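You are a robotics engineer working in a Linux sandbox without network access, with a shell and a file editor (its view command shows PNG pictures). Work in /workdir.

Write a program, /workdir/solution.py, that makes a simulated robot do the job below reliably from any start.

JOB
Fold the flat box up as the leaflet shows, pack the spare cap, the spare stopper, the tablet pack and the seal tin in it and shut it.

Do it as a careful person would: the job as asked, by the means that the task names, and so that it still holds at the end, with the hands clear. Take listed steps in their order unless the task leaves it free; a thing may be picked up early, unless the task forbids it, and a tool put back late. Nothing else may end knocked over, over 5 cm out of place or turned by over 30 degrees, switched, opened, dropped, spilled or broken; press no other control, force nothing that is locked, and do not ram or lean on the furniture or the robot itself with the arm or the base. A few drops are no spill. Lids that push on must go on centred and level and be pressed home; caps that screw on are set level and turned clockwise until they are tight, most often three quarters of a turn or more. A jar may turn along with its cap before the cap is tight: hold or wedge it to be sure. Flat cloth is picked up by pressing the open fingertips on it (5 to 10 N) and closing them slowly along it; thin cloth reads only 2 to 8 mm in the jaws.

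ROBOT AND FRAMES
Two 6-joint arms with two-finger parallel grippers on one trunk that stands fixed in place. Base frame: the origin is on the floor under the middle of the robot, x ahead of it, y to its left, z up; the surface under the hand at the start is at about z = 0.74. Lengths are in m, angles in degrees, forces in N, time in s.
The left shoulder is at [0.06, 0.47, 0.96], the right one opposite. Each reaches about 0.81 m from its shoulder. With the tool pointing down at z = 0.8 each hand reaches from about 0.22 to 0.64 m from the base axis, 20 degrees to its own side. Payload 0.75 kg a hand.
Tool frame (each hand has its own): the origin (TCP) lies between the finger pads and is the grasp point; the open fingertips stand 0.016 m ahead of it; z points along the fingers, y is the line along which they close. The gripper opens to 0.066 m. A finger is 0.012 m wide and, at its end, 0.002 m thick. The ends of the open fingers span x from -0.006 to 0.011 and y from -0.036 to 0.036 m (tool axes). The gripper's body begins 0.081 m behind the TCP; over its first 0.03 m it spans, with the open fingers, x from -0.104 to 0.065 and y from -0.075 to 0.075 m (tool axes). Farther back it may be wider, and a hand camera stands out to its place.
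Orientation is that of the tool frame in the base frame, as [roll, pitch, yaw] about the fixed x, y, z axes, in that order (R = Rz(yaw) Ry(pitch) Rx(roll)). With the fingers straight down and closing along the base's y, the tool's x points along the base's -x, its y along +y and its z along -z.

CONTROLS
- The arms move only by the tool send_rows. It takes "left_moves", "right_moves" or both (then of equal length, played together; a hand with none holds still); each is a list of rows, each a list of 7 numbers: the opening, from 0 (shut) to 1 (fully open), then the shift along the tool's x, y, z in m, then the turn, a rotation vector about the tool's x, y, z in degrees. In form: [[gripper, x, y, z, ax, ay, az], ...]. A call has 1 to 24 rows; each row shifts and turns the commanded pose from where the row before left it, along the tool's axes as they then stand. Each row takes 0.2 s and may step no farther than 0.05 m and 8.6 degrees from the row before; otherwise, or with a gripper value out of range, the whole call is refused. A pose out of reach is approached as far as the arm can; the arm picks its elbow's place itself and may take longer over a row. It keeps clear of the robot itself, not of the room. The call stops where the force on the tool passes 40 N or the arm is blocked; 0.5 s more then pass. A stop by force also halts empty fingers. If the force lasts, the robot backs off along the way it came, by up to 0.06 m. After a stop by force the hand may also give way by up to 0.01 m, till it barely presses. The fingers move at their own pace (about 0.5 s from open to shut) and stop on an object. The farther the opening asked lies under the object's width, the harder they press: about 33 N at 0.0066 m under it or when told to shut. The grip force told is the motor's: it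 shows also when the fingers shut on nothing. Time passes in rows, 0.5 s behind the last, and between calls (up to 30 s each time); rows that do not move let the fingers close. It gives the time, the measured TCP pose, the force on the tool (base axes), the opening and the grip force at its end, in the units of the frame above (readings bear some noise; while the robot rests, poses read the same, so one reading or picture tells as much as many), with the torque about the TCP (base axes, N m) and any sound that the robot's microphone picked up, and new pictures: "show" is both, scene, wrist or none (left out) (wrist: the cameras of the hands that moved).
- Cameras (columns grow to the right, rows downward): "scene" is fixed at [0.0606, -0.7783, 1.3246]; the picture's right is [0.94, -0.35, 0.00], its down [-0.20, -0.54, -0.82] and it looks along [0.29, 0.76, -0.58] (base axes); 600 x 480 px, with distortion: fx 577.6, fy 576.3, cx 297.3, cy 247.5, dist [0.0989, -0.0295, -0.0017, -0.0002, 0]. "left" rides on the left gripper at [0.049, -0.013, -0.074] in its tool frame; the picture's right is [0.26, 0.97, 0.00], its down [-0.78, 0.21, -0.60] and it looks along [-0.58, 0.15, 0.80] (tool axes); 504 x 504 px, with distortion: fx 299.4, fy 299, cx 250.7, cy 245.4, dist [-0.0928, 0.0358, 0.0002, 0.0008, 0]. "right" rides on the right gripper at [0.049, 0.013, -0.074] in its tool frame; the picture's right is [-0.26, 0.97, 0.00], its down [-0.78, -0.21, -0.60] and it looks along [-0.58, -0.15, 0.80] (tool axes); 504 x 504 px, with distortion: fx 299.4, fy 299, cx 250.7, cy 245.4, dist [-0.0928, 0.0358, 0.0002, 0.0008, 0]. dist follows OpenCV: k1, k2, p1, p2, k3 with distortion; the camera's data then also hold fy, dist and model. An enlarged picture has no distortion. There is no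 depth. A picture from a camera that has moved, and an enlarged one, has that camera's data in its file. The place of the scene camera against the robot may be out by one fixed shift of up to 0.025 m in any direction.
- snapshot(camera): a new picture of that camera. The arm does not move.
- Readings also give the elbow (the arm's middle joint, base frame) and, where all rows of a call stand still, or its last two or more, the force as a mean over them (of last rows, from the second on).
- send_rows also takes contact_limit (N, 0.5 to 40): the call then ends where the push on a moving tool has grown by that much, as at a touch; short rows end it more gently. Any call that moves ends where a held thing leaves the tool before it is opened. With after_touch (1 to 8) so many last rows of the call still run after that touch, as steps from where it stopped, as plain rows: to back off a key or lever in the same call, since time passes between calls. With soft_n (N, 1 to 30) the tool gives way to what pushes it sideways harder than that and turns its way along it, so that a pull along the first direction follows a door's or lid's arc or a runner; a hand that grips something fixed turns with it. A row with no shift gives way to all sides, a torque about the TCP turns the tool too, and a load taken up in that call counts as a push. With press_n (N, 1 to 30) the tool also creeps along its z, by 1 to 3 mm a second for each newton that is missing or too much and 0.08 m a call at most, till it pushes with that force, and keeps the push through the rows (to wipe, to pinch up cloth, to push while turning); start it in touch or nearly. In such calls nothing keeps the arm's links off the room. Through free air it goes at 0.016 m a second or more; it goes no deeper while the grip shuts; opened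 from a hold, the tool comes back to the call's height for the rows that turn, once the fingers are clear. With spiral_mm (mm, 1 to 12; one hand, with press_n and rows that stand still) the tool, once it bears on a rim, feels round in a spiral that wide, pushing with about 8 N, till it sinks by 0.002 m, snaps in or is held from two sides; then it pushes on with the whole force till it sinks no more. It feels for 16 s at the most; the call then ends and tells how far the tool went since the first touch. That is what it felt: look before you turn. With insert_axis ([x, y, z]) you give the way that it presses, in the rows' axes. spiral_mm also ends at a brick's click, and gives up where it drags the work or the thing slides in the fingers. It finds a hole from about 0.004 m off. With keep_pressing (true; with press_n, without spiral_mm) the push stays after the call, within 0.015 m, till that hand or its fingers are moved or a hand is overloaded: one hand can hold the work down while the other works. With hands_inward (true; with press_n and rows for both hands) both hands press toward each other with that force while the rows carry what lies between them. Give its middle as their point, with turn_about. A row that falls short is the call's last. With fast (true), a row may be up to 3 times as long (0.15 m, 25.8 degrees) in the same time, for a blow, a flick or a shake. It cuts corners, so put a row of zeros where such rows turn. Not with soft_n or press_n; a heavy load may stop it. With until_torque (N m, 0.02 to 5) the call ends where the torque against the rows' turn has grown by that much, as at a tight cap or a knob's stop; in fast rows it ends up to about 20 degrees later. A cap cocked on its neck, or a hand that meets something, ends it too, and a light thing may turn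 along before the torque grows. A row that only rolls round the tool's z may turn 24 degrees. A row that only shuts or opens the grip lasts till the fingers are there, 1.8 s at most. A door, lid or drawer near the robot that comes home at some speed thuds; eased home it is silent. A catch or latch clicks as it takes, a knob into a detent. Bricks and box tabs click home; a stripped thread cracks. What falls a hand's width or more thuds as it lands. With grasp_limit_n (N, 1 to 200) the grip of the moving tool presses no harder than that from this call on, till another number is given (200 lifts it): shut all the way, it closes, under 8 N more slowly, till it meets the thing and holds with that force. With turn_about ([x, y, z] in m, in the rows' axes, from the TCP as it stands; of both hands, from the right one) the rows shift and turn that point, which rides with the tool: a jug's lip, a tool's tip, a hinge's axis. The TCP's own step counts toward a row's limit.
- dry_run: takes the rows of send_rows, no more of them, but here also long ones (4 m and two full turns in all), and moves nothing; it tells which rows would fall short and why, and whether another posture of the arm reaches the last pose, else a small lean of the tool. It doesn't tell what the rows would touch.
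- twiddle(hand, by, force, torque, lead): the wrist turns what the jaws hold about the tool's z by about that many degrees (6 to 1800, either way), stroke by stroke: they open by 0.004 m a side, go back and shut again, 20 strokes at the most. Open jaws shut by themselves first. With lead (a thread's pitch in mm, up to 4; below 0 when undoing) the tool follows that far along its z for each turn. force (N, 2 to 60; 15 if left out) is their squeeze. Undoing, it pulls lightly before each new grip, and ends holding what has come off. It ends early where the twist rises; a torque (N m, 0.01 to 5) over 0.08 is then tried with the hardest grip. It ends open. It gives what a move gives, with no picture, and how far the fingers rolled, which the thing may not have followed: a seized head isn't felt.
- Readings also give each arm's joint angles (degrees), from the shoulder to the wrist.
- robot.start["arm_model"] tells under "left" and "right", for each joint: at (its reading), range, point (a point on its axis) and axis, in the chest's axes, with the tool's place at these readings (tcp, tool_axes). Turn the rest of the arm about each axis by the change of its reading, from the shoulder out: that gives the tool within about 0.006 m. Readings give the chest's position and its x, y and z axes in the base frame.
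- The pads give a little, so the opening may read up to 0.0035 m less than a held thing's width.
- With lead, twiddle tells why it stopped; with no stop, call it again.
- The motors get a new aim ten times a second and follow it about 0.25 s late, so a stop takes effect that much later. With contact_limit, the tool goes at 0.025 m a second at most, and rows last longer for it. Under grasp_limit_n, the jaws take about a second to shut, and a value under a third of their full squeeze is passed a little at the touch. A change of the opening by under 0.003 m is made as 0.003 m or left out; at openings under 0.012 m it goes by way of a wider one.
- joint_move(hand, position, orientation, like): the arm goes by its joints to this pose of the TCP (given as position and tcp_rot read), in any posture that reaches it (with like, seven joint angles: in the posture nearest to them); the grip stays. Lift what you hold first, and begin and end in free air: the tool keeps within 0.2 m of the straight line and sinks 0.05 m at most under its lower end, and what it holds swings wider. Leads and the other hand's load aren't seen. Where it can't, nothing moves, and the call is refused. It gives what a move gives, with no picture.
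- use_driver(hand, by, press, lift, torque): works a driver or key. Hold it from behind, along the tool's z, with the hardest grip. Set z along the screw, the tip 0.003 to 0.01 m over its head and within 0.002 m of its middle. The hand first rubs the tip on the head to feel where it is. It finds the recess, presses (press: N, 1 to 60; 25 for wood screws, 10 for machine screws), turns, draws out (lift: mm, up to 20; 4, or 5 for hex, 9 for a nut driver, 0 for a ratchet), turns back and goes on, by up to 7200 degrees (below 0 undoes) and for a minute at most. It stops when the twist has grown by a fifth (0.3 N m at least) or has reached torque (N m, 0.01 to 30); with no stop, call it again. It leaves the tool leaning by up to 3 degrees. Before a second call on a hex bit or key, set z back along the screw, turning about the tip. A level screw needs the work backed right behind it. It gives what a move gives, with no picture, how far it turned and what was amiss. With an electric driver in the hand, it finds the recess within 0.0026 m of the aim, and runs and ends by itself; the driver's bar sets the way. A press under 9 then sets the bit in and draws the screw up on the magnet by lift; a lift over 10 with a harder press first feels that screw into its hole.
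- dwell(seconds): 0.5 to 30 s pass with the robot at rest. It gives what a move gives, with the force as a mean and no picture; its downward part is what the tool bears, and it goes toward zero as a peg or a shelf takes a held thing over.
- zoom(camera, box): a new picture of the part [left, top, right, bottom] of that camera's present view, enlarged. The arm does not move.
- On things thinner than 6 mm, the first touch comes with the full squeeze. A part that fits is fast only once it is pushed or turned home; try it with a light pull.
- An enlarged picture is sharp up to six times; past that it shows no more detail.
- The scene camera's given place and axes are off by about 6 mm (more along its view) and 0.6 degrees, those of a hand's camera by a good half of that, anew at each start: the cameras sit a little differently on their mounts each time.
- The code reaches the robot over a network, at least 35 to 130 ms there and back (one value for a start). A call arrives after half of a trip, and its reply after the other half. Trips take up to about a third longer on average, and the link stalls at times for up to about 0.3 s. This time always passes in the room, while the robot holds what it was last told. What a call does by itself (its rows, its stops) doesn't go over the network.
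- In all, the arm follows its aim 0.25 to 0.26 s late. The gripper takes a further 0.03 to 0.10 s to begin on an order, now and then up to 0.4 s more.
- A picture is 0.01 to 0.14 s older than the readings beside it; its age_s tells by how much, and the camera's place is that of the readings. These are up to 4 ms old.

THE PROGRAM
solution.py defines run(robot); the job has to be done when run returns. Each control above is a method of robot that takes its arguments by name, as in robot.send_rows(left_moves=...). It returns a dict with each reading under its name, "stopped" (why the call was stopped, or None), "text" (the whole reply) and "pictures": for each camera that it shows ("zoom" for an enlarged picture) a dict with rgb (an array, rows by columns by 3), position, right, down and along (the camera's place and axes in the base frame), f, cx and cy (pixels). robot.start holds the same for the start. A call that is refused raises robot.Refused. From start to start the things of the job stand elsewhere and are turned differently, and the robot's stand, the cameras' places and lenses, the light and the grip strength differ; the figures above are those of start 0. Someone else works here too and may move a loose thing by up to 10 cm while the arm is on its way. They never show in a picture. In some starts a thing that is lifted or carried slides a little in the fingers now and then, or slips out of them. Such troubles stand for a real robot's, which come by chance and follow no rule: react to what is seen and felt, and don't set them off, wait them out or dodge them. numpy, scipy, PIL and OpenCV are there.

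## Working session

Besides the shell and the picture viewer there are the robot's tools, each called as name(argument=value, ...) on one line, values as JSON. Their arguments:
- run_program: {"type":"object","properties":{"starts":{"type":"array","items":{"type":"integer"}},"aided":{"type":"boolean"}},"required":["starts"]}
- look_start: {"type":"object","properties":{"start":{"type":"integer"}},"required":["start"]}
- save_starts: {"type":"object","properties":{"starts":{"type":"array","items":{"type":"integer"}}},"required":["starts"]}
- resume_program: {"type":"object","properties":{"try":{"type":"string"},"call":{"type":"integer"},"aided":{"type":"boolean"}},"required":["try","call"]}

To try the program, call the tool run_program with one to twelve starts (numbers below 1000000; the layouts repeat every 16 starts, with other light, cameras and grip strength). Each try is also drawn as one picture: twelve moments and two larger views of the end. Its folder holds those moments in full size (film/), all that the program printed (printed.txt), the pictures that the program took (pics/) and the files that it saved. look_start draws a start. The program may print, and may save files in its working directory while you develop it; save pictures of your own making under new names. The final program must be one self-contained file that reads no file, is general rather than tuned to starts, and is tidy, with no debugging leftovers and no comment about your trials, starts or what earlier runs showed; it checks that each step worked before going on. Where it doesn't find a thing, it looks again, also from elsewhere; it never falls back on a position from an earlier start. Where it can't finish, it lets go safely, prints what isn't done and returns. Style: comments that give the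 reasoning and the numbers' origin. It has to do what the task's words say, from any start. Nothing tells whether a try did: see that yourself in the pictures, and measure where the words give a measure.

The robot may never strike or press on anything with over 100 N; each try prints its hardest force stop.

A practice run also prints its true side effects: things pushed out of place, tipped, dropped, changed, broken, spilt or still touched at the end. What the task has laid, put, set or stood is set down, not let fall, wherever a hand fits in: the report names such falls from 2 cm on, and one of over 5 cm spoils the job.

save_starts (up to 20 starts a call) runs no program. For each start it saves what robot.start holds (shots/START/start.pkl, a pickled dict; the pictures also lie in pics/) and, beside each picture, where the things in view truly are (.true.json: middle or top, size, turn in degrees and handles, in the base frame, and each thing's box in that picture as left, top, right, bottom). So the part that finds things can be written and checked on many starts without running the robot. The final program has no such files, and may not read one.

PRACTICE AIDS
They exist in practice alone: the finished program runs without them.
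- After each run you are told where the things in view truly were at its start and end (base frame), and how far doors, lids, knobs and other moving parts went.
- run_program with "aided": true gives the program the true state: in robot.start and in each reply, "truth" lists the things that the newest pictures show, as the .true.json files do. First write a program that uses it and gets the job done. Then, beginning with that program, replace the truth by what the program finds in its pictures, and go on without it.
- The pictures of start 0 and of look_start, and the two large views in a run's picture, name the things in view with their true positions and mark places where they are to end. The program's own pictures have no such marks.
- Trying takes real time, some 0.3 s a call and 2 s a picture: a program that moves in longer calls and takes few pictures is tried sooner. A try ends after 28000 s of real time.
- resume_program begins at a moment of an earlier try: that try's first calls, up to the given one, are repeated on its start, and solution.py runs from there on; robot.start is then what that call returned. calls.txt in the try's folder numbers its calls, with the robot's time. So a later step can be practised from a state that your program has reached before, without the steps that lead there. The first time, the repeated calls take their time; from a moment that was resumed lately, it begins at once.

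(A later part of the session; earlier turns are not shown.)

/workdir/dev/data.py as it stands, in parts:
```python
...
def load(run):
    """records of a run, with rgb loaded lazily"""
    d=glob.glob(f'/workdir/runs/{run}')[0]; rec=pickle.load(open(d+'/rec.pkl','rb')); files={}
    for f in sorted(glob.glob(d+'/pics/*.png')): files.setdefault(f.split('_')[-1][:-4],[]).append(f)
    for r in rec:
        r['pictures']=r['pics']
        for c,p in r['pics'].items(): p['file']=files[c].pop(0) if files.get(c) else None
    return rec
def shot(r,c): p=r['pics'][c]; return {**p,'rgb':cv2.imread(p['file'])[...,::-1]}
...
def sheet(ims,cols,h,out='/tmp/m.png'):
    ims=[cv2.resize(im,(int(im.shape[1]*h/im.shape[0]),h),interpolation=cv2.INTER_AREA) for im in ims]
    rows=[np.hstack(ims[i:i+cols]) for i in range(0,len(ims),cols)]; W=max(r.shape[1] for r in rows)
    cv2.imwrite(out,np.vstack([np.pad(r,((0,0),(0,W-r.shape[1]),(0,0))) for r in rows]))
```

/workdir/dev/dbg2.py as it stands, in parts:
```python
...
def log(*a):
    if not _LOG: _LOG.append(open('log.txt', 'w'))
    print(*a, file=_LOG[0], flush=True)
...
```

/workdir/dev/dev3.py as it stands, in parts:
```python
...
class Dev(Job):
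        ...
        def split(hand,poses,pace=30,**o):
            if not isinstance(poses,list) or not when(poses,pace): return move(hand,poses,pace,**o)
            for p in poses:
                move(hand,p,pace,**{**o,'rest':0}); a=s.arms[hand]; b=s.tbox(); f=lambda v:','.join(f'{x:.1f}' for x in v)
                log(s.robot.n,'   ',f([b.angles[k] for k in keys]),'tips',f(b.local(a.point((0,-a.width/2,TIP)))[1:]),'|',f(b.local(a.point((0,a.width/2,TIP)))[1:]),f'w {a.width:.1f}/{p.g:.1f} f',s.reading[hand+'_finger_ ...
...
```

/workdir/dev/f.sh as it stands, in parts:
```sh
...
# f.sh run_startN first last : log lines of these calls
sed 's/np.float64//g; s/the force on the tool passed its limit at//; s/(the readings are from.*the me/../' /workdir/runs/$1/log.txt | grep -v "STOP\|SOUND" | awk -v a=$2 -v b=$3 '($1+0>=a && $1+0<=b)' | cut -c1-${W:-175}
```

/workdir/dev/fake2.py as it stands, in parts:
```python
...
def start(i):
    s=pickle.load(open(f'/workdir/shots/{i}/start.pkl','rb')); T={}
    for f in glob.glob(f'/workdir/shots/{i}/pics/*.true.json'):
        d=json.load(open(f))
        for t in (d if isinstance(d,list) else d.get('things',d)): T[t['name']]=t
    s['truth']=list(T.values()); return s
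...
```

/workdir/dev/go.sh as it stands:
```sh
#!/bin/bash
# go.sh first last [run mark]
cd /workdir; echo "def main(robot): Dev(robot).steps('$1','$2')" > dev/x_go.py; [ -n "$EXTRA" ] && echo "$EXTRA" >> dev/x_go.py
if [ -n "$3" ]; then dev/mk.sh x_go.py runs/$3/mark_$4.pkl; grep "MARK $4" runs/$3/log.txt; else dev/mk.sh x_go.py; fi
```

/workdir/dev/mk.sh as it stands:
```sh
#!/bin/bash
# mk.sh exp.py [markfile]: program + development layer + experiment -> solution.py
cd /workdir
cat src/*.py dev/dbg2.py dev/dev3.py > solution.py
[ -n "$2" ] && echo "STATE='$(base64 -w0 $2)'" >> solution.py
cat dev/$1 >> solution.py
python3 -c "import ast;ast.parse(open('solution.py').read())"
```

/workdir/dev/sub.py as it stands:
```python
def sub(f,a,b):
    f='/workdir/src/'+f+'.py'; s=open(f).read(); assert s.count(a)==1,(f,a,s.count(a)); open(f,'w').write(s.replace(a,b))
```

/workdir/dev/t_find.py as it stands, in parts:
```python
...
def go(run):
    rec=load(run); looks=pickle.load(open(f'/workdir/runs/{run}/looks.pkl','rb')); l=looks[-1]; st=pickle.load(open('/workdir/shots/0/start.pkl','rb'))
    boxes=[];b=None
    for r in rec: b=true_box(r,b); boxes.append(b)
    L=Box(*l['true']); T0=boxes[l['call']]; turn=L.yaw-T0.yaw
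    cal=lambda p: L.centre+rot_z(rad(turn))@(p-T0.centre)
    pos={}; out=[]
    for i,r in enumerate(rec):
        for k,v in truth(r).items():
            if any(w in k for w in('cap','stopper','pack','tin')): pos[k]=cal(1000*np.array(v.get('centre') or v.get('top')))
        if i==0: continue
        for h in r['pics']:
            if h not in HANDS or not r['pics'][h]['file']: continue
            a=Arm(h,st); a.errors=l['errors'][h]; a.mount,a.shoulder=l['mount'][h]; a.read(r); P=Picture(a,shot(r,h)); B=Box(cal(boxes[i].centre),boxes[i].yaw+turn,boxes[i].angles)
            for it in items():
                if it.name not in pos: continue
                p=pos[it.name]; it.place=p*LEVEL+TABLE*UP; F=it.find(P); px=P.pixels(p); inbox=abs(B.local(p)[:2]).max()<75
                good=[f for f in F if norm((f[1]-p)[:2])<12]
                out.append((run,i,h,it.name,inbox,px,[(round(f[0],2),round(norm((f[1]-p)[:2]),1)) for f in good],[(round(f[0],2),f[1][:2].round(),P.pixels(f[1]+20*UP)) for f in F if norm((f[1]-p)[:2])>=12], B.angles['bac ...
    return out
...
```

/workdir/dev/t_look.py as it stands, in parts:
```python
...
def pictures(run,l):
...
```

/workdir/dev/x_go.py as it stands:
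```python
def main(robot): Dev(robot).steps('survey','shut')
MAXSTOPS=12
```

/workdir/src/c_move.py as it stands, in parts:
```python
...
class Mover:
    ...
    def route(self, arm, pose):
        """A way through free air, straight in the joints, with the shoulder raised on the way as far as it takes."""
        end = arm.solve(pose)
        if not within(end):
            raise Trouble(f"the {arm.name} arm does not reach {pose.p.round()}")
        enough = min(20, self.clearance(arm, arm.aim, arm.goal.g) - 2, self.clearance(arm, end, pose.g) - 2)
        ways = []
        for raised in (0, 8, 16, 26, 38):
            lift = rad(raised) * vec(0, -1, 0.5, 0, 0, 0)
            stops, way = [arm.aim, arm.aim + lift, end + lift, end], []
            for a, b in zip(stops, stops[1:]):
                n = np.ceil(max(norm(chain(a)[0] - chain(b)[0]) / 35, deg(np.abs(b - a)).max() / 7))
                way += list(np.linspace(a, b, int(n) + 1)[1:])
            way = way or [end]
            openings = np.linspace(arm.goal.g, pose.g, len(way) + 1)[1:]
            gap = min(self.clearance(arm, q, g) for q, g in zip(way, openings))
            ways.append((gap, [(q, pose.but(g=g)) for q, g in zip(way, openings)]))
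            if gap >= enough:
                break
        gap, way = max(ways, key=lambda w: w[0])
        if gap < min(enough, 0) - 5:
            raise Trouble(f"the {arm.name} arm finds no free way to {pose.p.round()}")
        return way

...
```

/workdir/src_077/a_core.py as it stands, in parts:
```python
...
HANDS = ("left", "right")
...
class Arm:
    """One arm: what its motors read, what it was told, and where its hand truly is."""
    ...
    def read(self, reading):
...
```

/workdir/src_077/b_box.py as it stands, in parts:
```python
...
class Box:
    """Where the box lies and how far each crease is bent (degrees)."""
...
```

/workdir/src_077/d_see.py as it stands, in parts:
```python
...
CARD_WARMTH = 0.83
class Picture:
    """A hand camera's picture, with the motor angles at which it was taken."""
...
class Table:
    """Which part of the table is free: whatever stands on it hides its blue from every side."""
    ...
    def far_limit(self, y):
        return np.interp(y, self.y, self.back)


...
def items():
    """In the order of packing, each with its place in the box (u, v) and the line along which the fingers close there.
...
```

View /tmp/m.png

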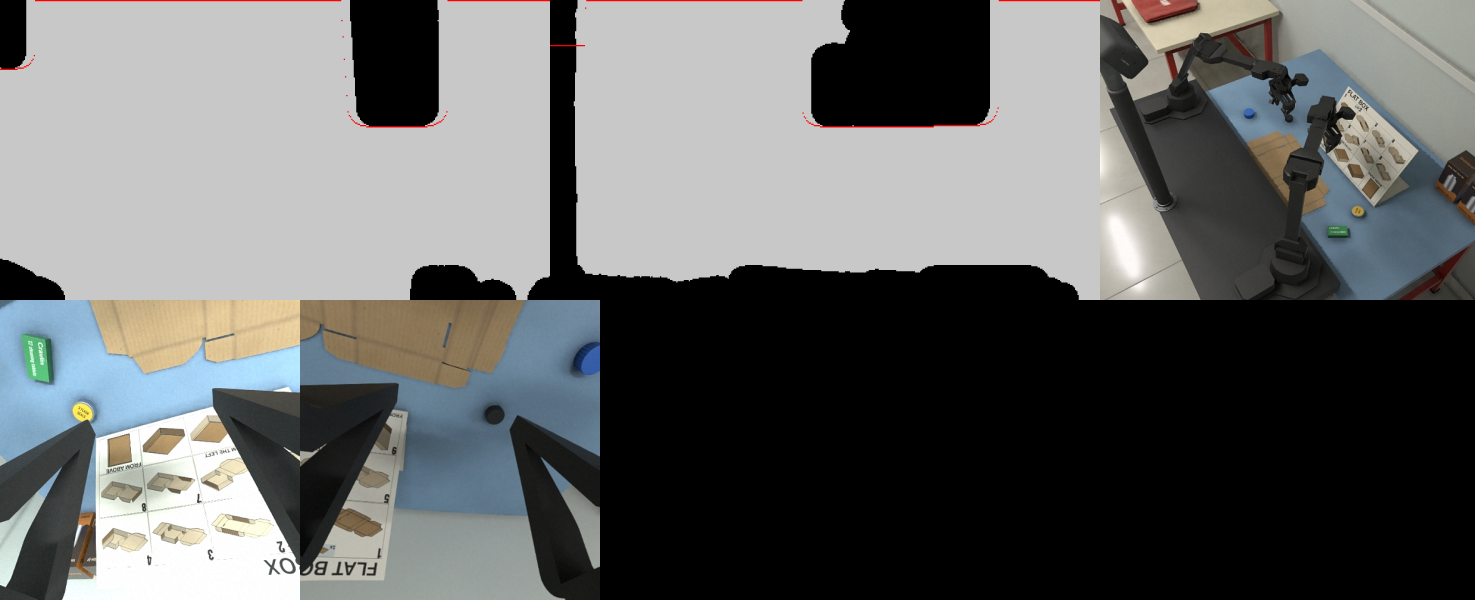

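```bash
cd /workdir/dev; cat > t_cast.py <<'E'
from data import *
def cast(rgb):
    red,green,blue=np.log(cv2.GaussianBlur(rgb.astype(np.float32)+1,(0,0),1.)).transpose(2,0,1); light=(red+green+blue)/3
    counts=gaussian_filter1d(np.histogram((red-blue)[light>np.log(55)],np.arange(-0.7,0.91,0.01))[0]*1.,2); k=(counts[:65]+counts[83:148]).argmax()
    return -0.695+0.01*k,counts[k],counts[k+83],np.exp(np.median(light))
if __name__=='__main__':
  for run in sys.argv[1:]:
    rec=load(run)
    for h in HANDS:
        C=np.array([(i,*cast(shot(r,h)['rgb'])) for i,r in enumerate(rec) if h in r['pics']]); m=np.median(C[:,1]); odd=np.abs(C[:,1]-m)>.07
        print(run,h,len(C),'median %.2f'%m,'spread',(100*np.percentile(C[~odd,1]-m,[0,10,90,100])).round(),'odd',[(int(c[0]),round(c[1]-m,2),int(c[2]),int(c[3])) for c in C[odd]][:6])
E
python3 t_cast.py 079_start16 079_start17 079_start18 079_start19 079_start21 079_start26 077_start9 077_start11 077_start12 077_start14 077_start15 077_start23 074_start7 074_start3 | sed 's/np.float64//g' | cut -c1-200
```

```text
079_start16 left 59 median -0.36 spread [-1. -1.  0.  1.] odd []
079_start16 right 48 median -0.41 spread [-2. -1.  2.  4.] odd [(41, (0.34), 14852, 0), (47, (0.34), 13317, 8), (49, (0.35), 10741, 30)]
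079_start17 left 52 median -0.26 spread [-1. -1.  0.  0.] odd []
079_start17 right 51 median -0.26 spread [-1. -1.  0.  0.] odd []
079_start18 left 61 median -0.26 spread [0. 0. 1. 1.] odd []
079_start18 right 52 median -0.28 spread [-1. -1.  0.  0.] odd []
079_start19 left 59 median -0.28 spread [-5. -2.  0.  1.] odd []
079_start19 right 52 median -0.31 spread [-3. -3.  1.  2.] odd []
079_start21 left 56 median -0.33 spread [-1. -1.  1.  2.] odd []
079_start21 right 49 median -0.33 spread [-1.  0.  1.  2.] odd []
079_start26 left 64 median -0.22 spread [-3. -1.  0.  1.] odd [(3, (-0.45), 5, 9311)]
079_start26 right 57 median -0.27 spread [-2. -1.  2.  3.] odd []
077_start9 left 61 median -0.24 spread [-1.  0.  1.  1.] odd []
077_start9 right 51 median -0.18 spread [-1. -1.  0.  1.] odd []
077_start11 left 61 median -0.32 spread [-1. -1.  0.  1.] odd []
077_start11 right 54 median -0.32 spread [-2. -2.  1.  1.] odd []
077_start12 left 60 median -0.30 spread [0. 0. 1. 1.] odd []
077_start12 right 53 median -0.35 spread [0. 0. 1. 1.] odd []
077_start14 left 58 median -0.28 spread [-1. -1.  1.  1.] odd []
077_start14 right 51 median -0.31 spread [-1. -1.  0.  1.] odd []
077_start15 left 66 median -0.26 spread [-2. -1.  2.  2.] odd []
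077_start15 right 63 median -0.46 spread [-1. -1.  1.  2.] odd []
077_start23 left 59 median -0.21 spread [-2. -1.  0.  1.] odd [(25, (-0.48), 0, 11274)]
077_start23 right 55 median -0.31 spread [-1. -1.  0.  1.] odd []
074_start7 left 58 median -0.30 spread [-1.  0.  2.  2.] odd []
074_start7 right 69 median -0.27 spread [-2. -1.  1.  2.] odd []
074_start3 left 59 median -0.29 spread [-1.  0.  1.  1.] odd []
074_start3 right 52 median -0.33 spread [-1. -1.  0.  1.] odd []
```

```bash
cd /workdir/dev; python3 - <<'E'
from sub import sub
sub('d_see',"""        cast = -0.695 + 0.01 * (counts[:65] + counts[83:148]).argmax()
""","""        # A picture full of white paper would mislead, so the cast has to be close to that of all the camera's pictures.
        arm.hues = arm.hues + counts
        usual = np.abs(np.arange(65) - (arm.hues[:65] ** 0.3 + arm.hues[83:148] ** 0.3).argmax()) < 5
        cast = -0.695 + 0.01 * ((counts[:65] + counts[83:148] + 1) * usual).argmax()
""")
sub('a_core',"""        self.errors = np.zeros(17)
        self.read(start)
""","""        self.errors = np.zeros(17)
        # How often each hue has come up in the hand camera's pictures.
        self.hues = 0
        self.read(start)
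""")
sub('e_work',"Table(pictures, calibration.blank)","Table(pictures[2:], calibration.blank)")
E
./go.sh survey shut; cat > t_table.py <<'E'
"""t_table.py run-glob...: casts and table maps from the survey pictures"""
from data import *
from multiprocessing import Pool
def go(d):
    run=d.split('/')[-2]; rec=load(run); n,st=pickle.load(open(d,'rb')); s0=pickle.load(open('/workdir/shots/0/start.pkl','rb')); arms={h:Arm(h,s0) for h in HANDS}; P=[]; C={h:[] for h in HANDS}
    for h,a in arms.items(): a.errors,a.mount,a.shoulder=(st['arms'][h][k] for k in('errors','mount','shoulder'))
    for r in rec[:n+1]:
        for h in HANDS:
            if h in r['pics']:
                arms[h].read(r); s=shot(r,h); P.append(Picture(arms[h],s)); px=s['rgb'][250,250].astype(float)
                g=np.log(cv2.GaussianBlur(s['rgb'].astype(np.float32)+1,(0,0),1.))[250,250]; C[h].append(g[0]-g[2]-P[-1].warmth[250,250]*CARD_WARMTH)
    T=Table(P[2:],Box(*st['box'])); im=np.dstack([T.free*200]*3).astype(np.uint8)
    for j,b in enumerate(T.back): im[min(int((b-90)/3),239),j]=(0,0,255)
    im[int((T.front-90)/3)]=(0,255,0); im=im[::-1,::-1].copy(); cv2.putText(im,run,(5,20),0,.7,(255,0,0),2)
    return f"{run} {T.front}/{st['table']['front']} {T.far_limit([-300,-150,0,150,300])} cast dev {[round(float(np.abs(np.array(c)-np.median(c)).max()),2) for c in C.values()]}",im
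if __name__=='__main__':
    cv2.setNumThreads(1); R=Pool(2).map(go,[d for p in sys.argv[1:] for d in sorted(glob.glob(f'/workdir/runs/{p}/mark_survey.pkl'))])
    for t,_ in R: print(t)
    sheet([im for _,im in R],5,160)
E
python3 t_table.py '079*' '077*' '074*' 069_start0 069_start13
```

```text
079_start16 168.0/90.0 [505. 505. 505. 811. 811.] cast dev [0.01, 0.02]
079_start17 225.0/225.0 [811. 715. 700. 679. 811.] cast dev [0.01, 0.01]
079_start18 279.0/279.0 [811. 730. 697. 664. 811.] cast dev [0.01, 0.01]
079_start19 261.0/261.0 [811. 685. 712. 760. 811.] cast dev [0.05, 0.02]
079_start21 225.0/225.0 [811. 811. 811. 661. 688.] cast dev [0.03, 0.01]
079_start26 324.0/324.0 [811. 811. 811. 811. 811.] cast dev [0.02, 0.03]
077_start11 174.0/174.0 [811. 664. 628. 595. 811.] cast dev [0.01, 0.02]
077_start12 228.0/228.0 [811. 811. 685. 664. 682.] cast dev [0.01, 0.01]
077_start14 177.0/177.0 [697. 652. 634. 640. 811.] cast dev [0.01, 0.01]
077_start15 216.0/216.0 [811. 712. 673. 637. 811.] cast dev [0.03, 0.01]
077_start23 153.0/153.0 [739. 811. 610. 562. 553.] cast dev [0.01, 0.01]
077_start9 174.0/174.0 [619. 595. 574. 811. 811.] cast dev [0.01, 0.01]
074_start3 261.0/261.0 [811. 679. 709. 757. 811.] cast dev [0.01, 0.01]
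074_start4 225.0/225.0 [652. 685. 718. 811. 811.] cast dev [0.01, 0.01]
074_start5 225.0/225.0 [811. 811. 775. 658. 682.] cast dev [0.01, 0.01]
074_start6 225.0/225.0 [739. 637. 673. 709. 811.] cast dev [0.01, 0.01]
074_start7 162.0/162.0 [739. 811. 607. 562. 553.] cast dev [0.02, 0.01]
074_start8 225.0/225.0 [811. 676. 688. 721. 811.] cast dev [0.01, 0.01]
069_start0 165.0/165.0 [508. 505. 505. 811. 811.] cast dev [0.01, 0.01]
069_start13 174.0/174.0 [586. 550. 526. 547. 811.] cast dev [0.01, 0.01]
```

View /tmp/m.png

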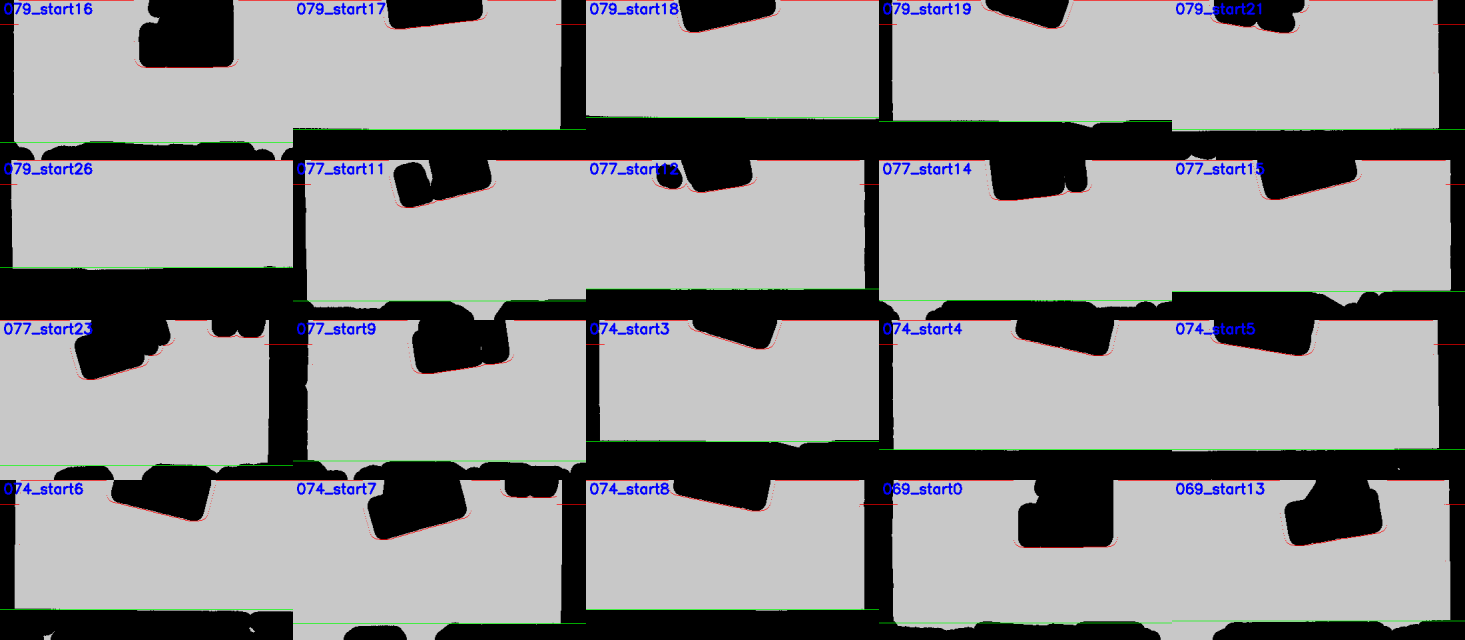

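```bash
cd /workdir; cat dev/final.sh; cat src/g_job.py
```

```text
#!/bin/bash
cd /workdir; cat src/*.py | grep -v '^ *self\.note(.*)$' > solution.py
python3 - <<'P'
import ast,re,collections
s=open('/workdir/solution.py').read(); t=ast.parse(s); assert 'note(' not in s
words=collections.Counter(re.findall(r'[A-Za-z_]\w*',s))
for n in ast.walk(t):
    names=[n.name] if isinstance(n,(ast.FunctionDef,ast.ClassDef)) else [a.asname or a.name for a in n.names] if isinstance(n,(ast.Import,ast.ImportFrom)) else [n.id] if isinstance(n,ast.Name) and isinstance(n.ctx,ast.Store) else [n.attr] if isinstance(n,ast.Attribute) and isinstance(n.ctx,ast.Store) else []
    for x in names:
        if words[x]<2 and x not in('run','_'): print('unused',x,n.lineno)
    if isinstance(n,ast.FunctionDef):
        loads={m.id for m in ast.walk(n) if isinstance(m,ast.Name) and isinstance(m.ctx,ast.Load)}
        for x in {m.id for m in ast.walk(n) if isinstance(m,ast.Name) and isinstance(m.ctx,ast.Store)}|{a.arg for a in n.args.args}:
            if x not in loads and x not in('_','self'): print('unused local',x,'in',n.name)
print(len(s.splitlines()),'lines; over 130:',[i+1 for i,l in enumerate(s.splitlines()) if len(l)>130])
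P


# --------------------------------------------------------------------------------------------------
# The job
# --------------------------------------------------------------------------------------------------
class Job(Packer):
    def until(self, done, act, check, tries):
        """Acts and checks till the step is done; a stop or a slip only costs a try."""
        for _ in range(tries):
            if done():
                return
            try:
                act()
                check()
            except Trouble as trouble:
                self.note(("trouble", str(trouble)[:150]))
                self.let_go()
                check()
        if not done():
            raise Trouble("it did not work in several tries")

    def let_go(self):
        """Sets down what is carried, takes all pushes off, opens the fingers a little and gets both hands out of the way."""
        loaded, self.loaded = self.loaded, False
        for hand, arm in self.arms.items():
            if loaded and arm.goal.g == 0 and arm.width > 25:
                with suppress(Trouble):
                    self.move(hand, arm.goal.but((TABLE + GRIP_HEIGHT - arm.point((0, 0, TIP))[2]) * UP), 5, contact_limit=12)
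            with suppress(Trouble):
                self.move(hand, arm.goal.slack(g=min(arm.width + 12, SPAN)), 50, rest=2)
                self.lift_clear(hand, height=120)
        for hand in sorted(HANDS, key=lambda h: -self.arms[h].goal.tcp[2]):
            with suppress(Trouble):
                self.stand_by(hand)

    def clear_table(self):
        for item in sorted(self.items, key=lambda i: (i.place[1] < 0, -abs(i.place[1]))):
            self.until(lambda: not self.in_the_way(item), lambda: self.park(item), lambda: self.check_on(item), 4)
        self.look()

    def check_on(self, *things):
        place = np.mean([item.place for item in things], axis=0)
        pictures = self.from_above(HANDS[int(place[1] < -60)], place, 300)
        for item in things:
            item.update(pictures, 200) or self.hunt(item)

    def sides(self):
        # The far one comes first: upright it takes less room, so the box can then lie farther from the robot.
        for s in (FAR, NEAR):
            self.raise_panel("left", ("side", s), 30, 77, 12, (0, -30))

    def ears(self):
        for name, s in product(("front ear", "back ear"), (NEAR, FAR)):
            ear = (name, s)
            self.until(lambda: self.box.angles[ear] > 68, lambda: self.fold_ear(ear),
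                       lambda: self.look(70 * s, 80 if name == "front ear" else -80, [ear]), 3)

    def front(self):
        self.until(lambda: self.box.latched, self.fold_front, lambda: self.look(0, 90, FRONT, or_else=[LATCHED, zip(FRONT, HOOKED)]), 7)
        self.box = self.box.bent(LATCHED)
        self.look()

    def wings(self):
        for s in (FAR, NEAR):
            self.raise_panel("right", ("wing", s), -198, 98, 9, (-10 * s, -140, 28), lean=8 * (s == FAR))

    def flap(self):
        self.raise_panel("right", "flap", 0, 58, 12, (0, -168), lean_out=20, lean_side=0, roll=-1, g=36)

    def back(self):
        self.arrange(self.last_keys)
        self.until(lambda: self.box.angles["back"] > 35, self.raise_back, lambda: self.look(0, -120, ["back", "lid"]), 5)

    def packed(self, item):
        return norm((item.place - self.box.at(*item.spot)) * LEVEL) < 11

    def fill(self):
        def pack_all():
            for item in self.items:
                self.until(lambda: self.packed(item), lambda: self.pack(item), lambda: self.check_on(item), 4)

        self.until(lambda: all(map(self.packed, self.items)), pack_all, lambda: self.check_on(*self.items), 2)
        self.look(0, -40, ["back", "lid"])

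    def shut(self):
        self.until(lambda: self.box.angles["back"] + self.box.angles["lid"] > 176, self.shut_lid, self.check_lid, 5)


STEPS = ((Job.survey, "finding the box and the things"), (Job.clear_table, "making room"),
         (Job.sides, "folding the sides up"), (Job.ears, "folding the ears in"), (Job.front, "locking the front wall"),
         (Job.wings, "folding the lid's wings"), (Job.flap, "folding the lid's flap"), (Job.back, "raising the back wall"),
         (Job.fill, "packing the four things"), (Job.shut, "shutting the lid"))


def run(robot):
    job = Job(robot)
    for i, (step, _) in enumerate(STEPS):
        try:
            step(job)
        except (Trouble, robot.Refused) as trouble:
            job.let_go()
            print(f"Not done: {', '.join(name for _, name in STEPS[i:])} ({trouble}).")
            return
    print("The box is folded, packed and shut.")
```

```bash
cd /workdir; grep -n "Refused" src/*.py; cat src/0_head.py
```

```text
src/g_job.py:100:        except (Trouble, robot.Refused) as trouble:
"""Folds the flat box as its leaflet shows, packs the four things in it and shuts it.

The hand cameras calibrate both arms on the flat blank, whose outline is known.  From then on a model of the box
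(its place and the angle of each crease) is fitted to new pictures after every step, and a step that has not worked
is done again.
"""
```

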